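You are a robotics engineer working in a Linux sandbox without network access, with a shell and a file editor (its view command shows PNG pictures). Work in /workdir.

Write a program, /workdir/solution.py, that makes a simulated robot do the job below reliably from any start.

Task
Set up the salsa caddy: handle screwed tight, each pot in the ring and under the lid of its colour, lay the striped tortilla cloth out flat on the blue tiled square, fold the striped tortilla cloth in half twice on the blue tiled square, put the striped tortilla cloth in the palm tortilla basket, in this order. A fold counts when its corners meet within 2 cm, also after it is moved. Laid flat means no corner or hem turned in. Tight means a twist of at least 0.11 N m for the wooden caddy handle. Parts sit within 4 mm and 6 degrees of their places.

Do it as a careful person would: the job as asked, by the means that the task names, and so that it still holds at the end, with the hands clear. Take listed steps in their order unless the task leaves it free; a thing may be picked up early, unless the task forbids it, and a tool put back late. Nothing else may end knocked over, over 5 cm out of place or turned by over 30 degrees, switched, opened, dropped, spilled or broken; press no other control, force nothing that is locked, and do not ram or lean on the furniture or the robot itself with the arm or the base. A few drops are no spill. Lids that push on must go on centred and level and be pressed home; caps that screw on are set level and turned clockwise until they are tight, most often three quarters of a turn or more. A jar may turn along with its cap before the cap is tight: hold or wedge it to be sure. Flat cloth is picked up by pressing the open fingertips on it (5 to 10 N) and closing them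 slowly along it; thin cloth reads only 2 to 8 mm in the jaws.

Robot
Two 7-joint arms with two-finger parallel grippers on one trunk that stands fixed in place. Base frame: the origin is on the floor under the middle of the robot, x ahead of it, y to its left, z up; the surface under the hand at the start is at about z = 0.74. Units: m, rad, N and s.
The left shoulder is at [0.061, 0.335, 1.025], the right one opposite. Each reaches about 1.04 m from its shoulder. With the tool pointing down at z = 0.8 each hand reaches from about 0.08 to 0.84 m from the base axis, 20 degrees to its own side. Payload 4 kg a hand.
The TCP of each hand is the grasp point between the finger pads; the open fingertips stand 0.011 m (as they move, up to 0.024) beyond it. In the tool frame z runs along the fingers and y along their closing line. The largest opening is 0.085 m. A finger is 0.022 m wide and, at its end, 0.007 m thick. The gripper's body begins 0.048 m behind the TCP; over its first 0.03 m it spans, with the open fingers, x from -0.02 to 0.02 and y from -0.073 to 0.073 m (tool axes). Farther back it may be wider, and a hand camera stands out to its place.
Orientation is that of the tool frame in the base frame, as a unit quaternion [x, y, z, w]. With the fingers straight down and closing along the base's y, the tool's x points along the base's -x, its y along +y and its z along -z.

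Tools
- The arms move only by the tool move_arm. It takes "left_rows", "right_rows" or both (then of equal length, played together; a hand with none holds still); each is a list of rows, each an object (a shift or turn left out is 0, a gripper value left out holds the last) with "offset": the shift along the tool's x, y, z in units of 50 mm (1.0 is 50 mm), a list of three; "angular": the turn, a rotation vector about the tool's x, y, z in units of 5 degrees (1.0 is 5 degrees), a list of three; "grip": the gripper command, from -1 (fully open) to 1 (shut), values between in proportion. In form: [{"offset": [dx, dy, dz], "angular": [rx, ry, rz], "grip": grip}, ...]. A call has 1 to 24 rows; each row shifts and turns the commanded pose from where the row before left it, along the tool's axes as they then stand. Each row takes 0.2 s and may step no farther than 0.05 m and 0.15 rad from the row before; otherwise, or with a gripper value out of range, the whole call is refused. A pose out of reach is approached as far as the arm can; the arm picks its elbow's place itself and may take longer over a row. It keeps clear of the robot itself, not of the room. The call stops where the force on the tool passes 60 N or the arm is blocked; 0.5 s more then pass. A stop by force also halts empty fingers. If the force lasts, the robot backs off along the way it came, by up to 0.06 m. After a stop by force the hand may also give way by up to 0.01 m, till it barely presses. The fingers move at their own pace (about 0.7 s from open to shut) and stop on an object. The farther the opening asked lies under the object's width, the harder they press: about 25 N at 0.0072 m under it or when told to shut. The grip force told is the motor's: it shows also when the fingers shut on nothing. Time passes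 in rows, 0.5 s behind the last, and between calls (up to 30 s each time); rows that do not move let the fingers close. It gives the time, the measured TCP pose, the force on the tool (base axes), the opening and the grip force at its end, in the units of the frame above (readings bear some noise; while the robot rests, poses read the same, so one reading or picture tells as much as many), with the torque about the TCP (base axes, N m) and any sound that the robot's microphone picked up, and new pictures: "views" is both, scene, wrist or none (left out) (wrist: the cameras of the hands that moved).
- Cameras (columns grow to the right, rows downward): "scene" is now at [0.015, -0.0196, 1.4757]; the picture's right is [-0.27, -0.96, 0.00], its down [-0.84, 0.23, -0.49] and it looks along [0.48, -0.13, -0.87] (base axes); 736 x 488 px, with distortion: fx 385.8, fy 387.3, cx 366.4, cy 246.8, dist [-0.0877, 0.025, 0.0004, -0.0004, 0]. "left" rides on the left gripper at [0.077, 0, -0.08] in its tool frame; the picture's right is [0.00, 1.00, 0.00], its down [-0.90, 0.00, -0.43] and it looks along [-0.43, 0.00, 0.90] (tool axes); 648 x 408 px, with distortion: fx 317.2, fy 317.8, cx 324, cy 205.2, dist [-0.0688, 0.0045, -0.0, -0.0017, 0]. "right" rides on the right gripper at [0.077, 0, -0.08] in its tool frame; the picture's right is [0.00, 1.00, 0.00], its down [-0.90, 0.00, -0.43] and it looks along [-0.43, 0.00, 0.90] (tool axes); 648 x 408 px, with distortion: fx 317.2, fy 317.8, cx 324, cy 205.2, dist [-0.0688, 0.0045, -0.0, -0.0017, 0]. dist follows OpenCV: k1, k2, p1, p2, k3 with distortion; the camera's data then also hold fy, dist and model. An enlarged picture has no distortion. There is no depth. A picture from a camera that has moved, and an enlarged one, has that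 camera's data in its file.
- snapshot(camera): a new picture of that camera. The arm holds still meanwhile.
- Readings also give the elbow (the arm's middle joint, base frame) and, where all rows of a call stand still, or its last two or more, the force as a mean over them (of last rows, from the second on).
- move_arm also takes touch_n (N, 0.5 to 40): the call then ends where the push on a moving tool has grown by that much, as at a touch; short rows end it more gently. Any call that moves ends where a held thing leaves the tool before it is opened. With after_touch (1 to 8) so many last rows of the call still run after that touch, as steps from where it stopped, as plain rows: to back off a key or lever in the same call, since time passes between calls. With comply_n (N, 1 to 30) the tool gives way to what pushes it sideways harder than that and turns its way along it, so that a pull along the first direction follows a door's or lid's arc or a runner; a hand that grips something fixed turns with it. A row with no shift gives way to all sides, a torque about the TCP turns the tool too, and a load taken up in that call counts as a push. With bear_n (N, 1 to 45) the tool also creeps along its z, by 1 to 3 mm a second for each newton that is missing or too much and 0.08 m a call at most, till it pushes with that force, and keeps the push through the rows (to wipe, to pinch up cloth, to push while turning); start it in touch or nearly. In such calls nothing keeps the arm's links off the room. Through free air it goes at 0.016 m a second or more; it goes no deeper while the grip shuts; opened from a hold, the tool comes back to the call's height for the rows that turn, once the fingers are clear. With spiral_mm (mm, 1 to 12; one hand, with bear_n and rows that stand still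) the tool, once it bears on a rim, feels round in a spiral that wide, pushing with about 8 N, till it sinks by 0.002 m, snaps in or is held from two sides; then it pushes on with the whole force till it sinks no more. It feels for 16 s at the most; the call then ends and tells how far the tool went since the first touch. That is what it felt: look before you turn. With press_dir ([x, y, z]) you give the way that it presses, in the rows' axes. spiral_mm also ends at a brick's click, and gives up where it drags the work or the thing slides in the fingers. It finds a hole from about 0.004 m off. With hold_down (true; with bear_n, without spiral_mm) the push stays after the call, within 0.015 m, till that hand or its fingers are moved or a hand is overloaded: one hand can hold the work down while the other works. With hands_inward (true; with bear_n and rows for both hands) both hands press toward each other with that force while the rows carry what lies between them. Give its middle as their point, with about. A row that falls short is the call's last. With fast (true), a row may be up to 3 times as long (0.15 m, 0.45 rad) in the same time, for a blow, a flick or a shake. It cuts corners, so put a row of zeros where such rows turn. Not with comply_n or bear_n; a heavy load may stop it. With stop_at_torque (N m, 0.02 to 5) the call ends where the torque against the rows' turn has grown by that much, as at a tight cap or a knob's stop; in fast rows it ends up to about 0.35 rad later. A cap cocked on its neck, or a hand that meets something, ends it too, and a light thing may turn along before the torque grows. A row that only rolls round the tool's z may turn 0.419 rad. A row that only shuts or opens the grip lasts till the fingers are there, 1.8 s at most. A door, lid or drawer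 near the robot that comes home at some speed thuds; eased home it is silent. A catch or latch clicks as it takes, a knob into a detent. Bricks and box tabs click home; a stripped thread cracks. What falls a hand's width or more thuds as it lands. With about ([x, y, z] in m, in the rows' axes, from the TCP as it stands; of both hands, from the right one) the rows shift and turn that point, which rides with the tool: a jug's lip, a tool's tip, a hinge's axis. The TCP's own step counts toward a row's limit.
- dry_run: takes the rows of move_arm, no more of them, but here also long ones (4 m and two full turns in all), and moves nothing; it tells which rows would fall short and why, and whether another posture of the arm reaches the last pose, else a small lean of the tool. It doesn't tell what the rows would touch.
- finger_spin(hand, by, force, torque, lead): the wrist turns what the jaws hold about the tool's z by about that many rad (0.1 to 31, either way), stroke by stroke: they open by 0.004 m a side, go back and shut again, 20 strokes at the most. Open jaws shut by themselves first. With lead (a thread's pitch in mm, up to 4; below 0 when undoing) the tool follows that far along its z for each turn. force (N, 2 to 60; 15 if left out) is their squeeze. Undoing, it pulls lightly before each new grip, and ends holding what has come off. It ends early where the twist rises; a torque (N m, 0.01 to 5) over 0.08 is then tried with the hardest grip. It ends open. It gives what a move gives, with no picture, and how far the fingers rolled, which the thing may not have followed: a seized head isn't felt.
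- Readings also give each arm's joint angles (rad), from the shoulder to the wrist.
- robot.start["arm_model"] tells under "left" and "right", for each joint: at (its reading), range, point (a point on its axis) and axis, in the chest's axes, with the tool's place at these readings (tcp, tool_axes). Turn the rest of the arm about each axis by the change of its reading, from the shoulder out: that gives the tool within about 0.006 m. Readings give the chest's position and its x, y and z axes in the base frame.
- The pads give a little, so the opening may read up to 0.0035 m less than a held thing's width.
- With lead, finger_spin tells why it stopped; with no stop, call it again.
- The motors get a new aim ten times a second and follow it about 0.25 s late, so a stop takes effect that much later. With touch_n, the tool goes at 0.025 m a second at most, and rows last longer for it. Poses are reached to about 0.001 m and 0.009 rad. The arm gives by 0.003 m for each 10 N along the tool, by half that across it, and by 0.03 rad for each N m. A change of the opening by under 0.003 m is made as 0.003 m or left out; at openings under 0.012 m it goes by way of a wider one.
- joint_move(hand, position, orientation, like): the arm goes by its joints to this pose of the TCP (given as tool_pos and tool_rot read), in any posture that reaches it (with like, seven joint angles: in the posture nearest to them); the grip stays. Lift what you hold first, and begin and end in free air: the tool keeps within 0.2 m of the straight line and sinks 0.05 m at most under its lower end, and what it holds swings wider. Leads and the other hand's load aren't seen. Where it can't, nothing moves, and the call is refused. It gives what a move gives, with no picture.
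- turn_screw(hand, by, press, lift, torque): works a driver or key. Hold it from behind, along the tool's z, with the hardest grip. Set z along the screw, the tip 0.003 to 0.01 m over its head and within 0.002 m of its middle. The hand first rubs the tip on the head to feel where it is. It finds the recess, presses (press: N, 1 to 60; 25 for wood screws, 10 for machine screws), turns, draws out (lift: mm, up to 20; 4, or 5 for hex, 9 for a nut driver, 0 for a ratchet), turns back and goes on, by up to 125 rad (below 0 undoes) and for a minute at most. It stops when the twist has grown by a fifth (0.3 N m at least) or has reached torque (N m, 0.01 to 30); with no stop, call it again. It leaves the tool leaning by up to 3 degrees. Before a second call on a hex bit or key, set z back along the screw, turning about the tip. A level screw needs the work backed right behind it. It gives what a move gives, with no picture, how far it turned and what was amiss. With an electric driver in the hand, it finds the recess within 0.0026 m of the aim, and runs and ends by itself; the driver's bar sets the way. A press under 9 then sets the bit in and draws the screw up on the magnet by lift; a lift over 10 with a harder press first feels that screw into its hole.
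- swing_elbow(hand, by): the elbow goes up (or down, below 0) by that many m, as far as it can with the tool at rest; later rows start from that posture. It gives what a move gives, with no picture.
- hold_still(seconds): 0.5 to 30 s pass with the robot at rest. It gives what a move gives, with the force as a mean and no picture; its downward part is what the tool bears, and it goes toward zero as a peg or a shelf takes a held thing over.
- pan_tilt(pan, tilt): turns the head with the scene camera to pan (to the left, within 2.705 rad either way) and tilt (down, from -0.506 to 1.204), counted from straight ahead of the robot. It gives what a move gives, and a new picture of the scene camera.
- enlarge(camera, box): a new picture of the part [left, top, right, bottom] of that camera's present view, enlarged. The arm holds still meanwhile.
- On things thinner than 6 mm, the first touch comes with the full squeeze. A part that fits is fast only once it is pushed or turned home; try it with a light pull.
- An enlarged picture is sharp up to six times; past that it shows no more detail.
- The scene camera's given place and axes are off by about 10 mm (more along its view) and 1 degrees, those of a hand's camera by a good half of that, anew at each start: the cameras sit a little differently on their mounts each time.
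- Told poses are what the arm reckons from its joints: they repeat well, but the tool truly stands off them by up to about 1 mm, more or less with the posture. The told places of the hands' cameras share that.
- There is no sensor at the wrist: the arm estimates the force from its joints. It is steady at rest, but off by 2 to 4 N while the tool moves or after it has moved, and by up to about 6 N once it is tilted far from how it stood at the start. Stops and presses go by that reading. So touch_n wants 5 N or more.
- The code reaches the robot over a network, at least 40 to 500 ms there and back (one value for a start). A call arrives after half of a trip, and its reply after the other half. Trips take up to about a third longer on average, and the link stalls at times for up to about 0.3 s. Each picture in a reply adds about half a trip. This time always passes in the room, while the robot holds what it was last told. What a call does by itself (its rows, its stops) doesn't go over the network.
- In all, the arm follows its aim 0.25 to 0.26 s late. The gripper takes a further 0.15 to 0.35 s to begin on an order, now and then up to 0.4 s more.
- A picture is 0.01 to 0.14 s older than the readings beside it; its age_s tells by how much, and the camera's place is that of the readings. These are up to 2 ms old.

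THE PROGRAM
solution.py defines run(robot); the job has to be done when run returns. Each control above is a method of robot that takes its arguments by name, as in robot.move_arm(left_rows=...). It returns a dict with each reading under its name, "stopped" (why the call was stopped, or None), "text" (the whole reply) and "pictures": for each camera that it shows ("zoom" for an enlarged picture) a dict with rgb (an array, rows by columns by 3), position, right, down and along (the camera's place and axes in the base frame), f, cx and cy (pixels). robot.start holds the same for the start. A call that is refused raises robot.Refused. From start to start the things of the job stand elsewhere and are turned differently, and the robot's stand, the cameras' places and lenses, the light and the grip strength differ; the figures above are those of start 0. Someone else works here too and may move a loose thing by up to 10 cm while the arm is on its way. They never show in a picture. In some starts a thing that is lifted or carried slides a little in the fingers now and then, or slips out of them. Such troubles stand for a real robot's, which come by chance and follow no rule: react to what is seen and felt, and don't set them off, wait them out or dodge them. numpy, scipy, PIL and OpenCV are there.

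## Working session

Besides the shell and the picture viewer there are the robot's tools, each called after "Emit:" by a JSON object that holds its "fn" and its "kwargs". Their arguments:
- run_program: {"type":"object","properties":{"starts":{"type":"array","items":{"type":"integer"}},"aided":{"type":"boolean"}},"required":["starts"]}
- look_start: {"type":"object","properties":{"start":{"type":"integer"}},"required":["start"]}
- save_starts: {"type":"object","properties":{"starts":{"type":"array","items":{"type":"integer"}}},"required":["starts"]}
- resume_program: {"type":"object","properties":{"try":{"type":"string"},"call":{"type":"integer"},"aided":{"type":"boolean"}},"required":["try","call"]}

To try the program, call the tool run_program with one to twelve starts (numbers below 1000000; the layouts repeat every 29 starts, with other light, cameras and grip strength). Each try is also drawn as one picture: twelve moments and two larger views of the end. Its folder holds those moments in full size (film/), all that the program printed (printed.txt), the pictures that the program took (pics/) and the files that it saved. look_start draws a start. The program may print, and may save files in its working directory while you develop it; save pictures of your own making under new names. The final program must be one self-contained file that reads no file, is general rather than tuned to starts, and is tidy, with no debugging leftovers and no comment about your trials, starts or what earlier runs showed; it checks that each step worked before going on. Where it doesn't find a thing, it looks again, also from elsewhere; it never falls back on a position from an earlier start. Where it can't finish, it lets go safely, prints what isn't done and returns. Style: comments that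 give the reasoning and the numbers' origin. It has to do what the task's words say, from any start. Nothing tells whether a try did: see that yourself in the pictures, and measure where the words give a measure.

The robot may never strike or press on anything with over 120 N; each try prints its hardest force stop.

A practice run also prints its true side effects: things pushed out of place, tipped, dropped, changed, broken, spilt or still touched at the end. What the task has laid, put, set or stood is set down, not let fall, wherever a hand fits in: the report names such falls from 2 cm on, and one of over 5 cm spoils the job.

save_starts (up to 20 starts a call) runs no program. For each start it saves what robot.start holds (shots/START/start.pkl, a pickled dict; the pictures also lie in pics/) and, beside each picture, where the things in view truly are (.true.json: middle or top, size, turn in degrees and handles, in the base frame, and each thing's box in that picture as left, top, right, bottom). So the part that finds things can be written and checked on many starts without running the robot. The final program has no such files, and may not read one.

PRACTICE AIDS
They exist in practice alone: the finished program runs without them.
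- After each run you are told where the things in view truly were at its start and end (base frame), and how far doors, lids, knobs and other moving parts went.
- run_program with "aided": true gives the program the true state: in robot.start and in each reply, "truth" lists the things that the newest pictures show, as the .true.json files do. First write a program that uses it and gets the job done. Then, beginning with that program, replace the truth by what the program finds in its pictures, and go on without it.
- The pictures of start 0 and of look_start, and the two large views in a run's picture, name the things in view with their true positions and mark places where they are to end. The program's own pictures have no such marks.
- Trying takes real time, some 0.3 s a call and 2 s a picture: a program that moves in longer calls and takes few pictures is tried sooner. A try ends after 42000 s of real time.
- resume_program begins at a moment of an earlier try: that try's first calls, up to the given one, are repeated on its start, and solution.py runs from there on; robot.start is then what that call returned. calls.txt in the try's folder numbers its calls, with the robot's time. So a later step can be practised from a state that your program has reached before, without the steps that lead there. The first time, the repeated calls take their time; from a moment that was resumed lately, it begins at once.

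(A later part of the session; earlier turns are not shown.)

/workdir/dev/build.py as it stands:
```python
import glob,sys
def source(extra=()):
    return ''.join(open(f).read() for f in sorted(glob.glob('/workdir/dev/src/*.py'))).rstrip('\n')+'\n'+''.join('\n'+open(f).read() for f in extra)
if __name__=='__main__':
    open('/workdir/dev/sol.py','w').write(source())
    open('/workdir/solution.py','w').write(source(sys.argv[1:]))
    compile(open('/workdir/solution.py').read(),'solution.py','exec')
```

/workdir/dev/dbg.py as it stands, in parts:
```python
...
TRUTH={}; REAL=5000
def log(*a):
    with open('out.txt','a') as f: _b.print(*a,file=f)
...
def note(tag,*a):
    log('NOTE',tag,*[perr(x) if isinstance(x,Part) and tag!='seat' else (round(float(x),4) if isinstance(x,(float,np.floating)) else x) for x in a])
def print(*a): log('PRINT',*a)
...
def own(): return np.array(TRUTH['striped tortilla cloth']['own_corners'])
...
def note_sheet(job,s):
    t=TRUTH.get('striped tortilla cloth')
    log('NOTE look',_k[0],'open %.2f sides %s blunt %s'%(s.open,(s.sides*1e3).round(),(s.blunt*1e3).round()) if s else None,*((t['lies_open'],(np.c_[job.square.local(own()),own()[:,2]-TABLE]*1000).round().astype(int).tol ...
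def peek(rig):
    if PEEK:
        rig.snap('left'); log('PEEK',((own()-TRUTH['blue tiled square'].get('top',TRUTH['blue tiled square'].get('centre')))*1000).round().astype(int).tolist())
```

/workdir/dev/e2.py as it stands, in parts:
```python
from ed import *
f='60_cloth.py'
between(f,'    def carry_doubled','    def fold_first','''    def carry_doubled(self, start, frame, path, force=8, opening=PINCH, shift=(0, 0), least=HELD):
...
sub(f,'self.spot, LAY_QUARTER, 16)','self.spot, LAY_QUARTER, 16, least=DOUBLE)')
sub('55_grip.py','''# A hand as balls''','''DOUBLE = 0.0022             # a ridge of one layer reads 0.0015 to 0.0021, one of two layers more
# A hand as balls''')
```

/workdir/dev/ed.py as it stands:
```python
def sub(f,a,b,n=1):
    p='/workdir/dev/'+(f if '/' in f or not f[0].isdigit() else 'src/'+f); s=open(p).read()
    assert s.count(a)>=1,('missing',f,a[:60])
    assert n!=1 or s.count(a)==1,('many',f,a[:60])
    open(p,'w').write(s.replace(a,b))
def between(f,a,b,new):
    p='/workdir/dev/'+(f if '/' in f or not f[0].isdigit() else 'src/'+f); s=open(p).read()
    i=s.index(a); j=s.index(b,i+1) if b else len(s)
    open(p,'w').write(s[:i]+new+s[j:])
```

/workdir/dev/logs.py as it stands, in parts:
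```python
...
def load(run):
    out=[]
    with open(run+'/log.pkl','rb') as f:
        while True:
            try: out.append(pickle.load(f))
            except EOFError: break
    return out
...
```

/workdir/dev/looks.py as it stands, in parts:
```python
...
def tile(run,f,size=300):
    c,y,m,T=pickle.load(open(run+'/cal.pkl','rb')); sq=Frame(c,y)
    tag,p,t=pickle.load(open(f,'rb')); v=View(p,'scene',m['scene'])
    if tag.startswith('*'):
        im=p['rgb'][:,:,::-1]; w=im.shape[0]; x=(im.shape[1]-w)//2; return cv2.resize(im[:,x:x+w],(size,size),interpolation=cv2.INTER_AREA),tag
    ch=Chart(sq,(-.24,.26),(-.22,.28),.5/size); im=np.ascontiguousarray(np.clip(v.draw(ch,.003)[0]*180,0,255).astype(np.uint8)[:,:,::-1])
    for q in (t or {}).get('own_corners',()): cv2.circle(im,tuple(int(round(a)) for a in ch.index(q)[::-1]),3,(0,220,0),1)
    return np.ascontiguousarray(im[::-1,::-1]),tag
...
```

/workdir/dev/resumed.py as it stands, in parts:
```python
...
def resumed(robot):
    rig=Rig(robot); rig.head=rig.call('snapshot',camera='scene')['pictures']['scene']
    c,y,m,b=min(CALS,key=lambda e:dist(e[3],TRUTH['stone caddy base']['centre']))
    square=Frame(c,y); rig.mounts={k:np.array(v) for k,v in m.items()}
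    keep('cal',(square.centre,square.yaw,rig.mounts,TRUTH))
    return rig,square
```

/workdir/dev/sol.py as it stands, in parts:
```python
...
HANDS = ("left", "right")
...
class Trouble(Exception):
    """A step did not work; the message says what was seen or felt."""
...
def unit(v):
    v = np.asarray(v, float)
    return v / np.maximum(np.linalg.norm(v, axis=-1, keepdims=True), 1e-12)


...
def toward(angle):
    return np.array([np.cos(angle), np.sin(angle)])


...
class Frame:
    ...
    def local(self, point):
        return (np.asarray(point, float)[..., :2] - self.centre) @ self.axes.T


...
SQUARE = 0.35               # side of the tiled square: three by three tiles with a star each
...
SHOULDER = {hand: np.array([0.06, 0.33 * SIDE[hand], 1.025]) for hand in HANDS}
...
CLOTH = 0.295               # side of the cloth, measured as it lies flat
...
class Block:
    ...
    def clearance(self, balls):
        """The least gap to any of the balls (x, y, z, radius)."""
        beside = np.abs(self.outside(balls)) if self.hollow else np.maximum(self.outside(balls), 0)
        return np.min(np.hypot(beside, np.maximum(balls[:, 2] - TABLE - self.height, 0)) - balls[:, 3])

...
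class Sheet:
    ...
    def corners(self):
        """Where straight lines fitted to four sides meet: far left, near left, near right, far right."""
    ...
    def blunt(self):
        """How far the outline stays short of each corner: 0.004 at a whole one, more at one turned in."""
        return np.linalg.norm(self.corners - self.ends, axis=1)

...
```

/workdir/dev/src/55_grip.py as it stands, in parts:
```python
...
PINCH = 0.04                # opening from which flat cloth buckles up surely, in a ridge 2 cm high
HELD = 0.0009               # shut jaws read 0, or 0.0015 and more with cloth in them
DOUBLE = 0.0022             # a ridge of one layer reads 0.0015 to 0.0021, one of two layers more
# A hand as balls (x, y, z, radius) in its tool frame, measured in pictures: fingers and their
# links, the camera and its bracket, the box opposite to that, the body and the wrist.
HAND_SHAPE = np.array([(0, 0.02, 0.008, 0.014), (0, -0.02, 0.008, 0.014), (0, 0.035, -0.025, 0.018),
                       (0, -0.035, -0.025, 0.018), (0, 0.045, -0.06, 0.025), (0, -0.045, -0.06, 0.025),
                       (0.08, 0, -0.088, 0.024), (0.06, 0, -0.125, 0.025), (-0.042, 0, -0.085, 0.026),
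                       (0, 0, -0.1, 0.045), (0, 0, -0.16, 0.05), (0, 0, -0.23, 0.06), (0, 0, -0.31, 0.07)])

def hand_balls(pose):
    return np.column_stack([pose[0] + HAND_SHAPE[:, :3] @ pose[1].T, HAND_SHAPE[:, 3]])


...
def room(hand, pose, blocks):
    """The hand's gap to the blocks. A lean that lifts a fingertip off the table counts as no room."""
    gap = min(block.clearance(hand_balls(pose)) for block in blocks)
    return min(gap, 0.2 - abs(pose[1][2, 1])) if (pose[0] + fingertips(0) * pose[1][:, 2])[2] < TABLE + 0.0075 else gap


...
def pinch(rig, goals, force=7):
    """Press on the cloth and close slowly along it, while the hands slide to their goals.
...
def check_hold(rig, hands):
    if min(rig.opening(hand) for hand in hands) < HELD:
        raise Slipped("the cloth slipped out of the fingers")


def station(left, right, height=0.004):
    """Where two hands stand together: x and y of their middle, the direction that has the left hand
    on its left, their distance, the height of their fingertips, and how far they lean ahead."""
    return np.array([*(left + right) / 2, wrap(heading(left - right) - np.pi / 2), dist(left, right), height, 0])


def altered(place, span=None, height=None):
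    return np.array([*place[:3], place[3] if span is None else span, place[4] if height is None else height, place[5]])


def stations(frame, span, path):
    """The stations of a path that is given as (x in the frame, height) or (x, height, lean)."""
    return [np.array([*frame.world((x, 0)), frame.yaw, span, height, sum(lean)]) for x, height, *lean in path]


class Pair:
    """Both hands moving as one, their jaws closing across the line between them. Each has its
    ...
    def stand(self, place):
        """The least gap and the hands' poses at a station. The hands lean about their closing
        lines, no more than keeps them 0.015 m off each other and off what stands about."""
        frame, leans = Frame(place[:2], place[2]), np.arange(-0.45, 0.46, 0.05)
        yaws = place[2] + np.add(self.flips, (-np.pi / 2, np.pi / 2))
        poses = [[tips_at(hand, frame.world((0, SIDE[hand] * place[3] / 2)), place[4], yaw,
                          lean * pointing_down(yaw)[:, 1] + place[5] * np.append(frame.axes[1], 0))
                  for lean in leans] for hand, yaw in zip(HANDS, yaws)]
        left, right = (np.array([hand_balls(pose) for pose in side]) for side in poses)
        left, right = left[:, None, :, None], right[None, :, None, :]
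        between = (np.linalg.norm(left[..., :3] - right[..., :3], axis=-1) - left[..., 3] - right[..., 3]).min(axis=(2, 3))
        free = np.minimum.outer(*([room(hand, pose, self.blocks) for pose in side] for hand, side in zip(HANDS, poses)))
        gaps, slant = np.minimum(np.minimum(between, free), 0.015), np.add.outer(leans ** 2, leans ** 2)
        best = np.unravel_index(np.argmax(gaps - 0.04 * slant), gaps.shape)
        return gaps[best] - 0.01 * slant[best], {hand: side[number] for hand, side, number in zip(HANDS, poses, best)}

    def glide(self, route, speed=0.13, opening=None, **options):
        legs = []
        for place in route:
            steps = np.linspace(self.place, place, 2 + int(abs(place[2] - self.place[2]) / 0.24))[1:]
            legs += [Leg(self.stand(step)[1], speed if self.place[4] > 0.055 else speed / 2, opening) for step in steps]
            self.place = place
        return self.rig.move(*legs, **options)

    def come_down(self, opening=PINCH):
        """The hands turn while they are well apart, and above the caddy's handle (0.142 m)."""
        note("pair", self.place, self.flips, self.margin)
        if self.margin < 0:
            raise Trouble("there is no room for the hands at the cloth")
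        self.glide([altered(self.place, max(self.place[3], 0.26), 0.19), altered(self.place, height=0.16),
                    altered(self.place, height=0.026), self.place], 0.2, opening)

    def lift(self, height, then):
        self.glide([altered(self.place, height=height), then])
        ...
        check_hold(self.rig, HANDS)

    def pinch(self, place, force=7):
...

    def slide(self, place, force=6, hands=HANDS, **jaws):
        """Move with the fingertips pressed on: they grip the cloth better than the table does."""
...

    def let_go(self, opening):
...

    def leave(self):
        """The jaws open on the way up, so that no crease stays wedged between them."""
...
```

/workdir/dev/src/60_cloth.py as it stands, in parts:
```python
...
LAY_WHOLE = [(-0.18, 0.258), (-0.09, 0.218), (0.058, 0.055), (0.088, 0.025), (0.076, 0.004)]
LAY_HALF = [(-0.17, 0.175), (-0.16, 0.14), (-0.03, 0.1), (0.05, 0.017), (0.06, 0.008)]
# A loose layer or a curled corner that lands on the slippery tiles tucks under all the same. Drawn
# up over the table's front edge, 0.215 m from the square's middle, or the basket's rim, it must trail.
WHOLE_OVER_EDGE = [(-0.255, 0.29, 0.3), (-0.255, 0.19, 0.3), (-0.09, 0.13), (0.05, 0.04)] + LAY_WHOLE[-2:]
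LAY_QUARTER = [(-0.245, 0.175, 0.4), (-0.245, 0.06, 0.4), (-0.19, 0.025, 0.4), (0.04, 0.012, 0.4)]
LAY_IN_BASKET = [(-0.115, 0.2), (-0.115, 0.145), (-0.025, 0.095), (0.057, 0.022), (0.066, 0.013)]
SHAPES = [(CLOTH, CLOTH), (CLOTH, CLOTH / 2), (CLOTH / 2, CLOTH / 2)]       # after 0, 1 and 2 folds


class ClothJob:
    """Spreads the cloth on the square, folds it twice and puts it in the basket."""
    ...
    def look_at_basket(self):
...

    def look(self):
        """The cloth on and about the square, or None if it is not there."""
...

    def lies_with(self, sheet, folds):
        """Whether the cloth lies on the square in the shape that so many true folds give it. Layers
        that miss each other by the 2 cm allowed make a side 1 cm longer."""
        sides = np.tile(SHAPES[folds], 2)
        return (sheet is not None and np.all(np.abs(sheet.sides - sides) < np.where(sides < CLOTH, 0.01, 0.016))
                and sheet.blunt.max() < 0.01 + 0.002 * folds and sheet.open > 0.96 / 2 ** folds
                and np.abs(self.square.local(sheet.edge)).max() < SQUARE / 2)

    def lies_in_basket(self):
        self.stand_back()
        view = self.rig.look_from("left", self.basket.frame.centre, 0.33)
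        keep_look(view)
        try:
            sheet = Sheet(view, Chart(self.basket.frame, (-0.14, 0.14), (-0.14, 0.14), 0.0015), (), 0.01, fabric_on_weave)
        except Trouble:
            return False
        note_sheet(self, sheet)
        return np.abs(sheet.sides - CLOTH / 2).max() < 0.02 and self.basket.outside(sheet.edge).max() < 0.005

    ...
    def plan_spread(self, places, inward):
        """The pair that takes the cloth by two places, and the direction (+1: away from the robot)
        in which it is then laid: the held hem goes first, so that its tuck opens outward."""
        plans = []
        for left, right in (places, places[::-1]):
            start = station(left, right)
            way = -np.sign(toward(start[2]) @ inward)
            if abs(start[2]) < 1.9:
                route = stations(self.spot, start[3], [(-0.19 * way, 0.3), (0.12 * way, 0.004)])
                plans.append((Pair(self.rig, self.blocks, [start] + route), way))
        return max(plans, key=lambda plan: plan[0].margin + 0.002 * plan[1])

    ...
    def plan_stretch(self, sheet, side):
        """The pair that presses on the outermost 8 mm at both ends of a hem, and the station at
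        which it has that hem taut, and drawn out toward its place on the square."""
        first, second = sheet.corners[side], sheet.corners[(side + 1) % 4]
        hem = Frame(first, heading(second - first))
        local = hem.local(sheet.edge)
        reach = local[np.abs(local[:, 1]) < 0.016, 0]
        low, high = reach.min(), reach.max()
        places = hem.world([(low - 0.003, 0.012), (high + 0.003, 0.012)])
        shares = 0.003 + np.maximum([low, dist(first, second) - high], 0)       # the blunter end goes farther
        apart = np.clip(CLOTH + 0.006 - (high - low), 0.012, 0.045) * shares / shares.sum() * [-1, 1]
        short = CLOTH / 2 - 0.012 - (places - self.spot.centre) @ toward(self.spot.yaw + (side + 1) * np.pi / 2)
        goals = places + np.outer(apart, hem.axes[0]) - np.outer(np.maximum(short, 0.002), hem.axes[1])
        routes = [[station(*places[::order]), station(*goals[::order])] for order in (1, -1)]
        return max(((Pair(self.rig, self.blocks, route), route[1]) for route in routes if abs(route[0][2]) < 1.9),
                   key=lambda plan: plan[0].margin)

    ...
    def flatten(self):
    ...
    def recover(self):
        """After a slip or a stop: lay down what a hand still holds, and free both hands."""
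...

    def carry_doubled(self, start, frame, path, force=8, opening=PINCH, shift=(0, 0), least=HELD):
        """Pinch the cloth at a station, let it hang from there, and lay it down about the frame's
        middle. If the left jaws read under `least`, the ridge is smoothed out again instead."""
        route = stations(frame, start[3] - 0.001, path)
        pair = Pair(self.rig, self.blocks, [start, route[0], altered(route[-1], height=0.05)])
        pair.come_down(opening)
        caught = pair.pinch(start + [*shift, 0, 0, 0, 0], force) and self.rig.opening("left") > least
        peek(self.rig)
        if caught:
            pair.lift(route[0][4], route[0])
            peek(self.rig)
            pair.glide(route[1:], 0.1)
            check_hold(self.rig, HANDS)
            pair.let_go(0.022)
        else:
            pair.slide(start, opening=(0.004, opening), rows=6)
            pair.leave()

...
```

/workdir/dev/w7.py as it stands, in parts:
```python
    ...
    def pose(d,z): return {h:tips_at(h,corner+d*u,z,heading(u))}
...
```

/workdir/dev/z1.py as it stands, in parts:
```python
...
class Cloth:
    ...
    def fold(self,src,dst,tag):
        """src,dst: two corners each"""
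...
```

```bash
cd /workdir/dev && python3 folds.py '066*' '07[0-8]*' | cut -c1-200; python3 fv.py 1 6 '066*' '07[0-9]*' | cut -c1-120
```

```text
066:100 z 1 F1  6 a-b( -4,  5) d-c(  2,  4) | F2  13 a-b( 11,  3) d-c( -1, -2) ab-cd(  7,  0) [2.7, 3.6] | B   8 a-b(  4,  2) d-c(  0, -1) ab-cd(  4,  4)
066:110 z 2 F1  5 a-b(  1,  5) d-c(  4,  4) | F2 114 a-b( 16,106) d-c( 31, 89) ab-cd( 28,  2) [2.0, 2.3]
066:87  z23 F1 24 a-b(-17, 17) d-c( -9,  4)
066:87  z 9 F1 42 a-b( 17,-39) d-c( 21,  5) | F2  63 a-b(  8,-14) d-c( 46, -3) ab-cd(-21,-44) [2.0, 2.0]
066:90  z 5 F1  5 a-b(  1,  5) d-c(  3,  3) | F2  13 a-b(  9,  4) d-c(  2, -2) ab-cd(  8,  1) [2.9, 3.2] | B   9 a-b(  6, -1) d-c(  0, -3) ab-cd(  4, -3)
066:91  z 4 F1 23 a-b( 12, 11) d-c( 13, 19)
066:91  z 4 F1  7 a-b( -5,  3) d-c( -5,  5) | F2  25 a-b( 22,  5) d-c(  0,  3) ab-cd( 13,  4) [2.4, 2.9]
066:91  z 3 F1 10 a-b( -5,  8) d-c( -3,  2) | F2  27 a-b( 17,  3) d-c( -9,  0) ab-cd( 13,  6) [2.9, 2.9] | B  77 a-b( 36, 59) d-c( 21, 68) ab-cd( -2,  6)
066:93  z 5 F1 15 a-b( -7, 13) d-c( -5,  3) | F2  20 a-b( 17,  9) d-c( 15, 13) ab-cd(  0, -2) [2.4, 2.8]
066:93  z 9 F1 12 a-b( -6, -3) d-c( -5,  3)
066:97  z10 F1 13 a-b(  3,  4) d-c(  7,  3) | F2  18 a-b( 13,  6) d-c(  6, -1) ab-cd(  8,  0) [2.8, 3.2] | B  15 a-b(  0,  0) d-c(  4, -4) ab-cd(  0,  1)
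066:99  z 3 F1  5 a-b(  3,  2) d-c(  3,  4) | F2  12 a-b(  5, -2) d-c(  3, -1) ab-cd(  6, -6) [3.4, 2.3] | B   5 a-b(  1, -2) d-c(  1, -4) ab-cd(  3,  0)
072:123 z 1 F1 24 a-b( -3,  5) d-c(-14, 20)
072:124 z 6 F1 15 a-b( 10,  2) d-c( 11, 10)
072:125 z13 F1  9 a-b(  1,  7) d-c(  2,  8)
073:130 z 6 F1 11 a-b( 10,  6) d-c(  5,  5) | F2  15 a-b(  2, 12) d-c(  0, -3) ab-cd( 11,  2) [2.7, 2.4]
073:132 z 8 F1 10 a-b(  2,  2) d-c(  5,  5) | F2  52 a-b( 39, 35) d-c(  2, -3) ab-cd(  8, -6) [3.2, 2.7]
073:140 z 2 F1 12 a-b( -8, 10) d-c( -6,  3) | F2  36 a-b( 19,  5) d-c( -6,  1) ab-cd( 22, 10) [2.9, 3.2]
073:161 z13 F1 77 a-b( 23,  5) d-c( 19, 75)
073:169 z 2 F1  7 a-b(  2,  4) d-c(  5,  6)
066_start100 7 gap  6 open 0.499 [294. 145. 294. 147.] [4. 4. 5. 1.]
066_start110 12 gap  6 open 0.500 [297. 145. 293. 145.] [5. 4. 4. 1.]
066_start87 15 gap 24 open 0.499 [301. 147. 294. 143.] [15.  2.  5.  4.]
066_start87 21 gap 43 open 0.508 [299. 146. 304. 145.] [10.  3.  7.  6.]
066_start90 10 gap  5 open 0.496 [295. 143. 294. 146.] [2. 4. 4. 0.]
066_start91 6 gap 23 open 0.494 [305. 138. 297. 148.] [ 3. 18.  1.  6.]
066_start91 9 gap  7 open 0.500 [295. 147. 296. 143.] [4. 5. 4. 2.]
066_start91 19 gap 10 open 0.503 [295. 147. 295. 145.] [5. 4. 5. 1.]
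066_start93 12 gap 15 open 0.504 [296. 146. 294. 146.] [3. 2. 4. 3.]
066_start93 22 gap 13 open 0.503 [296. 147. 294. 145.] [4. 4. 4. 1.]
066_start97 10 gap 13 open 0.501 [294. 144. 298. 146.] [3. 5. 3. 2.]
066_start99 7 gap  5 open 0.496 [297. 144. 291. 144.] [5. 4. 3. 4.]
072_start123 7 gap 24 open 0.493 [292. 146. 293. 144.] [5. 4. 4. 0.]
072_start124 8 gap 15 open 0.503 [302. 142. 300. 144.] [ 2. 11.  4.  7.]
072_start125 6 gap  9 open 0.501 [294. 145. 298. 146.] [5. 6. 5. 0.]
073_start130 6 gap 12 open 0.489 [295. 146. 299. 139.] [ 4.  5.  5. 10.]
073_start132 7 gap 11 open 0.503 [297. 145. 297. 146.] [1. 7. 4. 2.]
073_start140 9 gap 13 open 0.498 [293. 145. 294. 146.] [7. 3. 4. 3.]
073_start161 7 gap 78 open 0.500 [284. 147. 296. 145.] [ 3.  7. 10.  2.]
073_start169 11 gap  8 open 0.506 [297. 145. 299. 148.] [3. 6. 9. 3.]
079_start174 13 gap 29 open 0.508 [297. 141. 295. 153.] [6. 3. 2. 1.]
079_start175 12 gap 19 open 0.504 [301. 146. 296. 145.] [ 1. 11. 10.  0.]
079_start178 9 gap 24 open 0.500 [296. 143. 293. 149.] [5. 6. 4. 1.]
079_start178 17 gap 32 open 0.513 [308. 140. 298. 152.] [17.  4.  5.  1.]
079_start179 9 gap 15 open 0.504 [294. 146. 301. 143.] [7. 5. 3. 1.]
079_start179 22 gap 30 open 0.495 [307. 146. 293. 139.] [ 5. 14.  4. 10.]
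079_start180 6 gap 31 open 0.509 [302. 144. 291. 151.] [10.  5.  4.  3.]
079_start180 17 gap 27 open 0.495 [299. 145. 284. 147.] [10.  4.  5.  4.]
079_start181 8 gap 34 open 0.514 [308. 144. 293. 152.] [16.  4.  5.  1.]
079_start181 15 gap 30 open 0.504 [314. 144. 302. 140.] [15. 15. 14.  9.]
079_start181 18 gap 16 open 0.502 [297. 147. 293. 147.] [12.  4.  4.  1.]
079_start183 11 gap  7 open 0.499 [295. 145. 293. 145.] [1. 3. 5. 1.]
079_start184 11 gap 14 open 0.501 [298. 144. 296. 146.] [ 4. 10.  4.  1.]
079_start184 22 gap 14 open 0.499 [295. 145. 291. 147.] [2. 2. 5. 3.]
```

```bash
cd /workdir/dev && cat > aa.py <<'E'
import glob,pickle,numpy as np
from scipy.spatial.transform import Rotation as R
S={'left':np.array([.06,.33]),'right':np.array([.06,-.33])}
out=[]
for f in sorted(glob.glob('/workdir/runs/0[5-8]*/log.pkl')):
    with open(f,'rb') as h:
        while True:
            try: n,name,r=pickle.load(h)
            except Exception: break
            if 'left_tool_pos' not in r or name!='move_arm': continue
            w={k:(np.array(r[k+'_tool_pos'])-.31*R.from_quat(r[k+'_tool_rot']).as_matrix()[:,2])[:2] for k in S}
            m=[]
            for a,b,s in (('left','right',-1),('right','left',1)):
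                d=w[a]-S[a]; L=np.linalg.norm(d); d/=L; v=w[b]-S[a]
                m.append(s*(d[0]*v[1]-d[1]*v[0]))
            out.append((min(m),f.split('/')[-2],n,(r['stopped'] or '')[:90],w['left'].round(2),w['right'].round(2)))
out.sort(key=lambda x:x[0])
for o in out[:45]: print('%.3f'%o[0],*o[1:])
print()
for o in out:
    if 'other arm' in o[3]: print('%.3f'%o[0],*o[1:])
E
python3 aa.py
```

```text
-0.352 072_start126 130  [0.56 0.08] [0.19 0.08]
-0.345 072_start126 69  [0.56 0.1 ] [0.19 0.07]
-0.338 079_start174 485  [ 0.16 -0.07] [ 0.51 -0.1 ]
-0.333 079_start174 483  [ 0.16 -0.07] [ 0.51 -0.1 ]
-0.331 079_start174 484  [ 0.16 -0.07] [ 0.51 -0.1 ]
-0.291 079_start184 438  [0.21 0.03] [ 0.57 -0.03]
-0.291 073_start169 52  [0.64 0.05] [0.35 0.13]
-0.291 073_start169 49  [0.64 0.05] [0.35 0.13]
-0.291 073_start169 51  [0.64 0.05] [0.35 0.13]
-0.290 073_start169 50  [0.64 0.05] [0.35 0.13]
-0.289 079_start184 440  [0.21 0.03] [ 0.57 -0.03]
-0.289 066_start100 333  [ 0.25 -0.2 ] [ 0.56 -0.2 ]
-0.289 072_start116 94  [ 0.27 -0.24] [ 0.58 -0.24]
-0.289 079_start182 570  [0.57 0.17] [0.25 0.16]
-0.289 079_start184 439  [0.21 0.03] [ 0.57 -0.03]
-0.287 079_start182 571  [0.57 0.17] [0.26 0.16]
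-0.286 066_start106 638  [0.57 0.17] [0.26 0.17]
-0.286 079_start182 433  [ 0.25 -0.1 ] [ 0.56 -0.11]
-0.286 066_start106 530  [0.54 0.18] [0.23 0.16]
-0.285 066_start100 330  [ 0.26 -0.2 ] [ 0.56 -0.2 ]
-0.285 079_start182 572  [0.57 0.17] [0.26 0.16]
-0.284 079_start180 572  [0.27 0.04] [0.62 0.03]
-0.284 079_start182 569  [0.57 0.17] [0.26 0.16]
-0.283 079_start182 432  [ 0.25 -0.1 ] [ 0.56 -0.11]
-0.282 079_start182 434  [ 0.25 -0.1 ] [ 0.56 -0.11]
-0.282 079_start175 535  [0.26 0.07] [0.61 0.08]
-0.281 079_start182 431  [ 0.25 -0.1 ] [ 0.56 -0.1 ]
-0.281 079_start183 454  [0.72 0.08] [0.36 0.08]
-0.280 079_start183 455  [0.71 0.08] [0.36 0.08]
-0.280 079_start175 533  [0.26 0.07] [0.61 0.08]
-0.280 079_start183 456  [0.71 0.08] [0.36 0.08]
-0.279 079_start180 569  [0.27 0.04] [0.62 0.03]
-0.278 066_start100 321  [0.56 0.06] [0.26 0.08]
-0.278 079_start180 570  [0.27 0.04] [0.62 0.03]
-0.278 072_start126 133  [0.56 0.08] [0.25 0.08]
-0.277 079_start183 457  [0.72 0.09] [0.36 0.08]
-0.277 079_start180 571  [0.27 0.04] [0.62 0.03]
-0.276 079_start175 534  [0.26 0.07] [0.61 0.09]
-0.274 066_start99 402  [0.56 0.07] [0.26 0.07]
-0.272 066_start100 331  [ 0.26 -0.21] [ 0.55 -0.2 ]
-0.271 066_start100 332  [ 0.26 -0.2 ] [ 0.55 -0.21]
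-0.271 066_start93 530  [ 0.31 -0.15] [ 0.62 -0.16]
-0.271 079_start182 408  [ 0.3  -0.11] [ 0.61 -0.1 ]
-0.271 066_start87 441  [0.55 0.02] [0.24 0.02]
-0.271 079_start182 411  [ 0.3 -0.1] [ 0.61 -0.11]

-0.141 079_start183 330 stopped in row 24 (left hand): the arm was blocked (arm near the other arm); the commanded [0.68 0.07] [0.49 0.08]
-0.140 079_start183 308 stopped in row 24 (left hand): the arm was blocked (arm near the other arm); the commanded [0.68 0.07] [0.49 0.08]
-0.137 079_start183 319 stopped in row 24 (left hand): the arm was blocked (arm near the other arm); the commanded [0.68 0.07] [0.49 0.08]
-0.131 079_start183 341 stopped in row 24 (left hand): the arm was blocked (arm near the other arm); the commanded [0.68 0.07] [0.5  0.08]
```

```bash
cd /workdir/dev && sed -i 's/m.append(s\*(d\[0\]\*v\[1\]-d\[1\]\*v\[0\]))/m.append(np.linalg.norm(v-d*np.clip(v@d,0,L)))/' aa.py && python3 aa.py | awk '!s[$2]++ || /blocked/' | head -40; python3 - <<'E'
import glob,pickle,numpy as np
seen={}
for f in glob.glob('/workdir/shots/*/pics/*scene*.true.json'):
    import json
    s=int(f.split('/')[3])
    d=json.load(open(f)); d=d if isinstance(d,list) else d.get('things',d)
    for t in d:
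        if isinstance(t,dict) and t.get('name')=='blue tiled square': seen[s%29]=np.round(t.get('top',t.get('centre'))[:2],3).tolist()
print(sorted(seen.items()))
E
```

```text
0.029 079_start174 375  [ 0.32 -0.26] [ 0.53 -0.26]
0.030 073_start132 115  [0.57 0.25] [0.35 0.25]
0.030 073_start161 116  [0.57 0.25] [0.35 0.25]
0.039 072_start125 113  [0.66 0.22] [0.45 0.22]
0.042 079_start181 499  [0.62 0.21] [0.4  0.22]
0.043 072_start123 104  [0.61 0.22] [0.4  0.22]
0.043 079_start178 492  [0.67 0.2 ] [0.45 0.2 ]
0.044 079_start183 607  [0.67 0.2 ] [0.45 0.2 ]
0.044 066_start91 543  [0.66 0.2 ] [0.44 0.2 ]
0.047 072_start127 260  [0.69 0.08] [0.48 0.11]
0.048 072_start116 92  [ 0.27 -0.24] [ 0.53 -0.25]

0.055 079_start183 308 stopped in row 24 (left hand): the arm was blocked (arm near the other arm); the commanded [0.68 0.07] [0.49 0.08]
0.057 079_start183 330 stopped in row 24 (left hand): the arm was blocked (arm near the other arm); the commanded [0.68 0.07] [0.49 0.08]
0.059 079_start183 319 stopped in row 24 (left hand): the arm was blocked (arm near the other arm); the commanded [0.68 0.07] [0.49 0.08]
0.061 079_start183 341 stopped in row 24 (left hand): the arm was blocked (arm near the other arm); the commanded [0.68 0.07] [0.5  0.08]
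[(0, [0.415, -0.12]), (1, [0.465, 0.03]), (2, [0.565, 0.03]), (3, [0.515, -0.02]), (4, [0.565, 0.03]), (5, [0.615, -0.02]), (6, [0.465, -0.02]), (7, [0.515, 0.03]), (8, [0.465, 0.03]), (9, [0.565, 0.03]), (10, [0.415, -0.07]), (11, [0.565, 0.03]), (12, [0.415, -0.07]), (13, [0.415, -0.07]), (14, [0.415, 0.03]), (15, [0.565, 0.03]), (16, [0.465, 0.08]), (17, [0.415, -0.12]), (18, [0.515, -0.07]), (19, [0.415, 0.03]), (20, [0.465, 0.03]), (21, [0.415, -0.12]), (22, [0.465, -0.02]), (23, [0.465, 0.03]), (24, [0.465, 0.03]), (25, [0.515, -0.02]), (26, [0.415, -0.02]), (27, [0.565, 0.13]), (28, [0.515, 0.03])]
```

```bash
cd /workdir/dev && rm -rf src_086 && cp -r src src_086 && cat ed.py && cat res.py v3.py && sed -n 1,40p resumed.py | cut -c1-200 && grep -a -n "NOTE look\|enlarge" ../runs/073_start130/out.txt | cut -c1-200
```

```text
def sub(f,a,b,n=1):
    p='/workdir/dev/'+(f if '/' in f or not f[0].isdigit() else 'src/'+f); s=open(p).read()
    assert s.count(a)>=1,('missing',f,a[:60])
    assert n!=1 or s.count(a)==1,('many',f,a[:60])
    open(p,'w').write(s.replace(a,b))
def between(f,a,b,new):
    p='/workdir/dev/'+(f if '/' in f or not f[0].isdigit() else 'src/'+f); s=open(p).read()
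    i=s.index(a); j=s.index(b,i+1) if b else len(s)
    open(p,'w').write(s[:i]+new+s[j:])
"""res.py RUN...: resumed.py holds these tries' calibrations, chosen by the head's place"""
import sys,pickle,numpy as np
C=[]
for r in sys.argv[1:]:
    c,y,m,T=pickle.load(open(f'/workdir/runs/{r}/cal.pkl','rb'))
    import glob
    f=pickle.load(open(sorted(glob.glob(f'/workdir/runs/{r}/look*.pkl'))[0],'rb'))[1]
    C.append((list(map(float,c)),float(y),{k:list(map(float,v)) for k,v in m.items()},T['stone caddy base']['centre'][:2]))
open('resumed.py','w').write('CALS=%r\n'%C+'''def resumed(robot):
    rig=Rig(robot); rig.head=rig.call('snapshot',camera='scene')['pictures']['scene']
    c,y,m,b=min(CALS,key=lambda e:dist(e[3],TRUTH['stone caddy base']['centre']))
    square=Frame(c,y); rig.mounts={k:np.array(v) for k,v in m.items()}
    keep('cal',(square.centre,square.yaw,rig.mounts,TRUTH))
    return rig,square
''')
PEEK=True
def run(robot):
    rig,sq=resumed(robot)
    try:
        c=ClothJob(rig,sq,np.array(TRUTH['stone caddy base']['centre'][:2]))
        s=c.look(); c.look_at_basket(); note_sheet(c,s)
        c.fold_second(s); s=c.look(); note_sheet(c,s); log('ST ok',c.lies_with(s,2))
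        c.put_away(s); c.look(); log('ST in',c.lies_in_basket())
    except Exception: log(_tb.format_exc())
    o=own(); log('ST real %.0f'%(_time.time()-_t0),np.linalg.norm(o[:,None]-o,axis=2).max())
CALS=[([0.4648036711796062, 0.08048392493279398], -0.0010225242409893092, {'scene': [-0.001906970984276569, -0.0033635648907065253, 0.005465933715456269, 0.008905206443643747, -0.0008093770921435666, 
def resumed(robot):
    rig=Rig(robot); rig.head=rig.call('snapshot',camera='scene')['pictures']['scene']
    c,y,m,b=min(CALS,key=lambda e:dist(e[3],TRUTH['stone caddy base']['centre']))
    square=Frame(c,y); rig.mounts={k:np.array(v) for k,v in m.items()}
    keep('cal',(square.centre,square.yaw,rig.mounts,TRUTH))
    return rig,square
5:  #5 enlarge scene
29:  #29 enlarge scene
32:  #31 enlarge scene
33:  #32 enlarge scene
35:NOTE look 1 open 0.02 sides [103.  16.  91.  17.] blunt [1. 3. 3. 4.] 0.24 [[315, 319, 26], [261, 398, 3], [150, 318, 7], [215, 320, 7]]
36:  #33 enlarge scene
50:  #46 enlarge scene
51:  #47 enlarge scene
53:NOTE look 2 open 0.32 sides [200. 140. 208. 130.] blunt [ 7. 28. 20. 21.] 0.31 [[15, 22, 1], [-16, 71, 1], [145, 171, 13], [157, 106, 1]]
75:  #64 enlarge scene
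76:  #65 enlarge scene
78:NOTE look 3 open 0.58 sides [233. 197. 288. 196.] blunt [ 5. 23.  7. 13.] 0.59 [[136, -42, 1], [-145, -81, 1], [-69, 76, 11], [51, 51, 5]]
103:  #85 enlarge scene
104:  #86 enlarge scene
106:NOTE look 4 open 0.96 sides [291. 279. 287. 292.] blunt [2. 5. 5. 6.] 0.97 [[143, 164, 1], [144, -128, 1], [-142, -133, 7], [-148, 153, 1]]
117:  #95 enlarge scene
118:  #96 enlarge scene
120:NOTE look 5 open 0.97 sides [290. 292. 288. 289.] blunt [1. 4. 5. 4.] 0.98 [[143, 164, 1], [143, -127, 1], [-144, -138, 6], [-149, 159, 1]]
142:  #113 enlarge scene
143:NOTE look 6 open 0.49 sides [295. 146. 299. 139.] blunt [ 4.  5.  5. 10.] 0.48 [[155, 80, 1], [145, 74, 1], [-145, 83, 1], [-140, 88, 1]]
164:  #129 enlarge scene
165:NOTE look 7 open 0.26 sides [147. 156. 152. 143.] blunt [6. 8. 6. 8.] 0.26 [[-53, 108, 1], [-55, 96, 2], [-65, 102, 1], [-65, 99, 2]]
166:  #130 enlarge scene
182:  #142 enlarge scene
183:NOTE look 8 open 0.25 sides [145. 155. 146. 146.] blunt [ 3. 10.  5.  4.] 0.26 [[-68, 106, 1], [-70, 95, 2], [-80, 100, 1], [-81, 97, 2]]
184:  #143 enlarge scene
199:  #154 enlarge scene
200:NOTE look 9 open 0.26 sides [146. 154. 144. 147.] blunt [5. 9. 4. 4.] 0.26 [[-84, 103, 1], [-86, 91, 2], [-97, 97, 1], [-97, 93, 2]]
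201:  #155 enlarge scene
216:  #166 enlarge scene
217:NOTE look 10 open 0.26 sides [146. 158. 145. 146.] blunt [5. 9. 4. 4.] 0.26 [[-103, 100, 1], [-104, 89, 2], [-115, 93, 1], [-115, 90, 2]]
```

```bash
cd /workdir/dev && cat > e87.py <<'E'
from ed import *
sub('55_grip.py','''def hand_balls(pose):
    return np.column_stack([pose[0] + HAND_SHAPE[:, :3] @ pose[1].T, HAND_SHAPE[:, 3]])
''','''def hand_balls(hand, pose):
    """The hand's balls in the base frame, and one more for the forearm, on its way to the shoulder."""
    balls = np.column_stack([pose[0] + HAND_SHAPE[:, :3] @ pose[1].T, HAND_SHAPE[:, 3]])
    return np.vstack([balls, balls[-1] + [*0.11 * unit(SHOULDER[hand][:2] - balls[-1, :2]), 0, -0.02]])
''')
sub('55_grip.py','block.clearance(hand_balls(pose))','block.clearance(hand_balls(hand, pose))')
sub('55_grip.py','(np.array([hand_balls(pose) for pose in side]) for side in poses)','(np.array([hand_balls(hand, pose) for pose in side]) for hand, side in zip(HANDS, poses))')
sub('55_grip.py','''# A hand as balls''','''CROSSED = 1.7               # the line between the hands can't turn farther: the forearms would meet
# A hand as balls''')
sub('60_cloth.py','abs(start[2]) < 1.9','abs(start[2]) < CROSSED')
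sub('60_cloth.py','abs(route[0][2]) < 1.9','abs(route[0][2]) < CROSSED')
sub('60_cloth.py','''LAY_HALF = [(-0.17, 0.175), (-0.16, 0.14), (-0.03, 0.1), (0.05, 0.017), (0.06, 0.008)]
''','')
sub('60_cloth.py','LAY_QUARTER = ','FOLD_OVER_EDGE = ')
sub('60_cloth.py','''SHAPES = [(CLOTH, CLOTH), (CLOTH, CLOTH / 2), (CLOTH / 2, CLOTH / 2)]       # after 0, 1 and 2 folds
''','''SHAPES = [(CLOTH, CLOTH), (CLOTH / 2, CLOTH), (CLOTH / 2, CLOTH / 2)]       # after 0, 1 and 2 folds
''')
between('60_cloth.py','    def lies_with(','    def lies_in_basket','''    def lies_with(self, sheet, folds):
        """Whether the cloth lies on the square in the shape that so many true folds give it. Layers
        that miss each other by the 2 cm allowed make a side 1 cm longer, and add 0.017 to the share
        that lies open."""
        return (sheet is not None and np.abs(self.square.local(sheet.edge)).max() < SQUARE / 2
                and np.abs(sheet.sides - np.tile(SHAPES[folds], 2)).max() < (0.01 if folds else 0.016)
                and sheet.blunt.max() < (0.0115 if folds else 0.01)
                and 0.96 / 2 ** folds < sheet.open < 1 / 2 ** folds + 0.017)

''')
between('60_cloth.py','    def carry_doubled(','@@@' and None,'''    def carry_doubled(self, start, frame, path, force, opening, least, shift=(0, 0)):
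        """Pinch the cloth at a station, let it hang from there, and lay it down about the frame's
        middle. If the left jaws read under `least`, the ridge is smoothed out again instead.
        Returns whether the cloth was carried."""
        route = stations(frame, start[3] - 0.001, path)
        pair = Pair(self.rig, self.blocks, [start, route[0], altered(route[-1], height=0.05)])
        pair.come_down(opening)
        if not pair.pinch(start + [*shift, 0, 0, 0, 0], force) or self.rig.opening("left") < least:
            pair.slide(start, opening=(0.004, opening), rows=6)
            pair.leave()
            return False
        pair.lift(route[0][4], route[0])
        peek(self.rig)
        pair.glide(route[1:], 0.1)
        check_hold(self.rig, HANDS)
        pair.let_go(0.022)
        return True

    def fold_first(self, sheet, wider, _):
        """A pinch holds the cloth doubled, so a hem that is carried over comes down turned in.
        Instead the cloth is pinched on the line of the fold: its halves then hang side by side,
        and are laid down together."""
        left, right = sheet.corners[[0, 1]].mean(axis=0), sheet.corners[[2, 3]].mean(axis=0)
        start = station(left + 0.026 * unit(right - left), right + 0.026 * unit(left - right))
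        return self.carry_doubled(start, self.spot, FOLD_OVER_EDGE, 8, PINCH + wider, HELD)

    def fold_second(self, sheet, wider, least):
        """The left hand takes the near side, which is the open one. The lower layer gets into the
        pinch there only if that is far in, and pressed hard."""
        near, far = sheet.corners[[1, 2]].mean(axis=0), sheet.corners[[0, 3]].mean(axis=0)
        start = station(near + 0.036 * unit(far - near), far + 0.016 * unit(near - far))
        return self.carry_doubled(start, self.spot, FOLD_OVER_EDGE, 16, PINCH + wider, least)

    def put_away(self, sheet, wider, least):
        """Take the packet by its last fold. The inner fingers stay in place while the outer ones
        push the fold up against them, so that the layers don't slide on each other. They take
        0.032 m of it, since the inner layer's fold may lie 0.015 m short of the outer one's."""
        self.look_at_basket()
        left, _, _, right = sheet.corners
        across, opening = unit(left - right), 0.048 + wider
        start = station(left - 0.028 * across, right + 0.018 * across)
        start[:2] -= (opening / 2 - 0.016) * toward(start[2])
        return self.carry_doubled(start, self.basket.frame, LAY_IN_BASKET, 8, opening, least,
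                                  (0.002 - opening / 2) * toward(start[2]))

    def do(self):
        """The three steps. A missed pinch leaves the cloth as it was, and is tried again with wider
        jaws; in the end a thin one is taken too, and the next look decides."""
        try:
            sheet = self.flatten()
            for folds, step in enumerate((self.fold_first, self.fold_second, self.put_away)):
                for wider, least in ((0, DOUBLE), (0.005, DOUBLE), (0.01, HELD)):
                    if not self.lies_with(sheet, folds):
                        raise Trouble(f"the cloth does not lie true after {folds} folds")
                    carried = step(sheet, wider, least)
                    note("act", "F%d%s" % (folds + 1, "" if carried else "x"))
                    sheet = self.look()
                    note_sheet(self, sheet)
                    if carried:
                        break
            if not self.lies_in_basket():
                raise Trouble("the cloth is not seen folded in the basket")
        except Trouble:
            self.recover()
            raise


''')
E
python3 e87.py && cat > v5.py <<'E'
PEEK=True
def run(robot):
    rig,sq=resumed(robot)
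    try:
        c=ClothJob(rig,sq,np.array(TRUTH['stone caddy base']['centre'][:2])); c.do(); log('NOTE DONE')
    except Exception: log(_tb.format_exc())
    o=own(); log('NOTE act END %.0f'%(1e3*np.linalg.norm(o[:,None]-o,axis=2).max()))
E
cat t_mock.py; python3 build.py dbg.py z7.py && python3 t_mock.py 073_start130 '5 7 7 7' | tail -20; grep -ah "NOTE look" ../runs/0[67]*/out.txt | awk '$5>=1.0' | head
```

```text
import sys,os,time; sys.path.insert(0,'/workdir/dev'); import mock
os.makedirs('/tmp/m',exist_ok=True); os.chdir('/tmp/m'); open('out.txt','w').close()
exec(open('/workdir/solution.py').read())
class M(mock.Mock):
    def pan_tilt(s,**k): return s.snapshot('scene')
    def enlarge(s,**k):
        if sys._getframe(4).f_code.co_name=='look': s.i+=1
        tag,p,t=s.looks[min(s.i,len(s.looks))-1]; return dict(s.st,pictures={'zoom':p},truth=[t])
    def joint_move(s,hand,position,orientation,like): s.st[hand+'_tool_pos']=position; s.st[hand+'_tool_rot']=orientation; s.yaw[hand]=np.pi; s.st[hand+'_joint angles']=like; return dict(s.st)
m=M('/workdir/runs/'+sys.argv[1],eval(sys.argv[2]))
B=m.cal[3]['palm tortilla basket']
find_basket=lambda v,n:Block(Frame(B['centre'],wrap(np.radians(B['yaw']),np.pi/2)),.21,.025,.04,True)
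def find_workplace(rig): rig.mounts=m.cal[2]; return Frame(*m.cal[:2])
t=time.time(); run(m); _b.print(time.time()-t)
_b.print(''.join(l[:200].rstrip()+'\n' for l in open('out.txt') if not l.startswith('  #')))
NOTE look 5 open 1.00 sides [291. 296. 290. 287.] blunt [5. 4. 9. 3.] 0.97 [[143, 168, 1], [141, -123, 1], [-144, -120, 13], [-145, 168, 7]]
NOTE look 6 open 1.00 sides [296. 294. 290. 294.] blunt [2. 5. 4. 3.] 0.98 [[151, 149, 4], [147, -147, 1], [-146, -146, 6], [-143, 149, 8]]Traceback (most recent call last):
  File "/workdir/dev/t_mock.py", line 10, in <module>
    m=M('/workdir/runs/'+sys.argv[1],eval(sys.argv[2]))
                                     ~~~~^^^^^^^^^^^^^
  File "<string>", line 1
    5 7 7 7
      ^
SyntaxError: invalid syntax
```

```bash
cd /workdir/dev && cat z7.py && cat > zm.py <<'E'
ClothJob.lies_with=lambda s,a,b: True
ClothJob.stretch=lambda s,a,b: False
E
python3 build.py dbg.py z7.py zm.py && python3 t_mock.py 073_start130 '[5,7,7,7,7]' | tail -30
```

```text
def run(robot):
    rig=Rig(robot)
    try:
        sq=persist(find_workplace,rig); keep('cal',(sq.centre,sq.yaw,rig.mounts,TRUTH))
        c=ClothJob(rig,sq,np.array(TRUTH['stone caddy base']['centre'][:2]))
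        c.do(); log('NOTE DONE')
    except Exception: log(_tb.format_exc())
    o=own(); log('END',TRUTH['striped tortilla cloth'],np.linalg.norm(o[:,None]-o,axis=2).max())
NOTE look 3 open 0.26 sides [147. 156. 152. 143.] blunt [6. 8. 6. 8.] 0.26 [[-53, 108, 1], [-55, 96, 2], [-65, 102, 1], [-65, 99, 2]]
NOTE pair [0.43   0.0572 1.5307 0.0972 0.004  0.    ] (3.141592653589793, 0) 0.0115
NOTE pinch [0.002, 0.002] [0, 0]
NOTE act F2x
NOTE look 4 open 0.26 sides [147. 156. 152. 143.] blunt [6. 8. 6. 8.] 0.26 [[-53, 108, 1], [-55, 96, 2], [-65, 102, 1], [-65, 99, 2]]
NOTE pair [0.43   0.0572 1.5307 0.0972 0.004  0.    ] (3.141592653589793, 0) 0.0115
NOTE pinch [0.002, 0.002] [0, 0]
NOTE lifted [0.002, 0.002]
NOTE act F2
NOTE look 5 open 0.26 sides [147. 156. 152. 143.] blunt [6. 8. 6. 8.] 0.26 [[-53, 108, 1], [-55, 96, 2], [-65, 102, 1], [-65, 99, 2]]
NOTE pair [ 0.4865  0.0497 -0.0175  0.097   0.004   0.    ] (0, 0) 0.0137
NOTE pinch [0.002, 0.002] [0, 0]
NOTE act F3x
NOTE look 6 open 0.26 sides [147. 156. 152. 143.] blunt [6. 8. 6. 8.] 0.26 [[-53, 108, 1], [-55, 96, 2], [-65, 102, 1], [-65, 99, 2]]
NOTE pair [ 0.484   0.0497 -0.0175  0.097   0.004   0.    ] (0, 0) 0.0137
NOTE pinch [0.002, 0.002] [0, 0]
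NOTE act F3x
NOTE look 7 open 0.26 sides [147. 156. 152. 143.] blunt [6. 8. 6. 8.] 0.26 [[-53, 108, 1], [-55, 96, 2], [-65, 102, 1], [-65, 99, 2]]
NOTE pair [ 0.4815  0.0498 -0.0175  0.097   0.004   0.    ] (0, 0) 0.0137
NOTE pinch [0.002, 0.002] [0, 0]
NOTE lifted [0.002, 0.002]
NOTE act F3
NOTE look 8 open 0.26 sides [147. 156. 152. 143.] blunt [6. 8. 6. 8.] 0.26 [[-53, 108, 1], [-55, 96, 2], [-65, 102, 1], [-65, 99, 2]]
Traceback (most recent call last):
  File "<string>", line 1866, in run
  File "<string>", line 1744, in do
Trouble: the cloth is not seen folded in the basket

END {'name': 'striped tortilla cloth', 'centre': [0.419, 0.058, 0.745], 'corners': [[0.34, -0.016, 0.753], [0.486, -0.019, 0.745], [0.492, 0.123, 0.745], [0.35, 0.132, 0.741]], 'top_z': 0.76, 'own_cor
```

```bash
cd /workdir/dev && python3 build.py dbg.py resumed.py v5.py && sed -n 94,99p ../runs/073_start130/calls.txt | cut -c1-150
```

```text
94 218.5 s move_arm
95 218.6 s enlarge
96 218.9 s enlarge
97 225.2 s move_arm
98 227.4 s move_arm
99 228.9 s move_arm
```

Emit:
{"fn": "resume_program", "kwargs": {"try": "073_start130", "call": 96, "aided": true}}

```text
start 130: the program ran to its end; ended at 313 s after 44 calls; force stops 0; side effects: none; picture: runs/087_start130/film.png
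truly, at the start (base frame, m): stone caddy base middle [0.559, -0.22, 0.756], turned -84.0 degrees; red salsa pot middle [0.363, -0.186, 0.769], turned 141.0 degrees; red pot lid middle [0.283, -0.288, 0.763], turned -88.0 degrees; green salsa pot middle [0.275, -0.47, 0.769], turned 65.0 degrees; green pot lid middle [0.285, -0.366, 0.763], turned -88.0 degrees; white cream pot middle [0.365, -0.363, 0.769], turned -88.0 degrees; white pot lid middle [0.28, -0.21, 0.763], turned -88.0 degrees; wooden caddy handle middle [0.357, -0.442, 0.81], turned -88.0 degrees; striped tortilla cloth middle [0.605, 0.383, 0.756], its own corners [[0.729, 0.35, 0.766], [0.675, 0.429, 0.743], [0.564, 0.349, 0.747], [0.629, 0.351, 0.747]], 24% lying open; blue tiled square top [0.415, 0.03, 0.74], turned 90.0 degrees; tortilla basket top [0.34, 0.361, 0.745], turned -88.0 degrees; palm tortilla basket middle [0.34, 0.361, 0.76], turned -88.0 degrees; caddy leaflet middle [0.821, -0.075, 0.873], turned -90.0 degrees; purple prep board middle [0.324, -0.322, 0.744], turned -88.0 degrees
truly, at the end (base frame, m): stone caddy base middle [0.559, -0.22, 0.756], turned -84.0 degrees; red salsa pot middle [0.363, -0.186, 0.769], turned 141.0 degrees; red pot lid middle [0.283, -0.288, 0.763], turned -88.0 degrees; green salsa pot middle [0.275, -0.47, 0.769], turned 65.0 degrees; green pot lid middle [0.285, -0.366, 0.763], turned -88.0 degrees; white cream pot middle [0.365, -0.363, 0.769], turned -88.0 degrees; white pot lid middle [0.28, -0.21, 0.763], turned -88.0 degrees; wooden caddy handle middle [0.357, -0.442, 0.81], turned -88.0 degrees; striped tortilla cloth middle [0.402, 0.057, 0.747], its own corners [[0.337, 0.146, 0.741], [0.365, 0.111, 0.742], [0.33, 0.116, 0.749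], [0.351, 0.141, 0.741]], 26% lying open; blue tiled square top [0.415, 0.03, 0.74], turned 90.0 degrees; tortilla basket top [0.34, 0.361, 0.745], turned -88.0 degrees; palm tortilla basket middle [0.34, 0.361, 0.76], turned -88.0 degrees; purple prep board middle [0.324, -0.322, 0.744], turned -88.0 degrees
```

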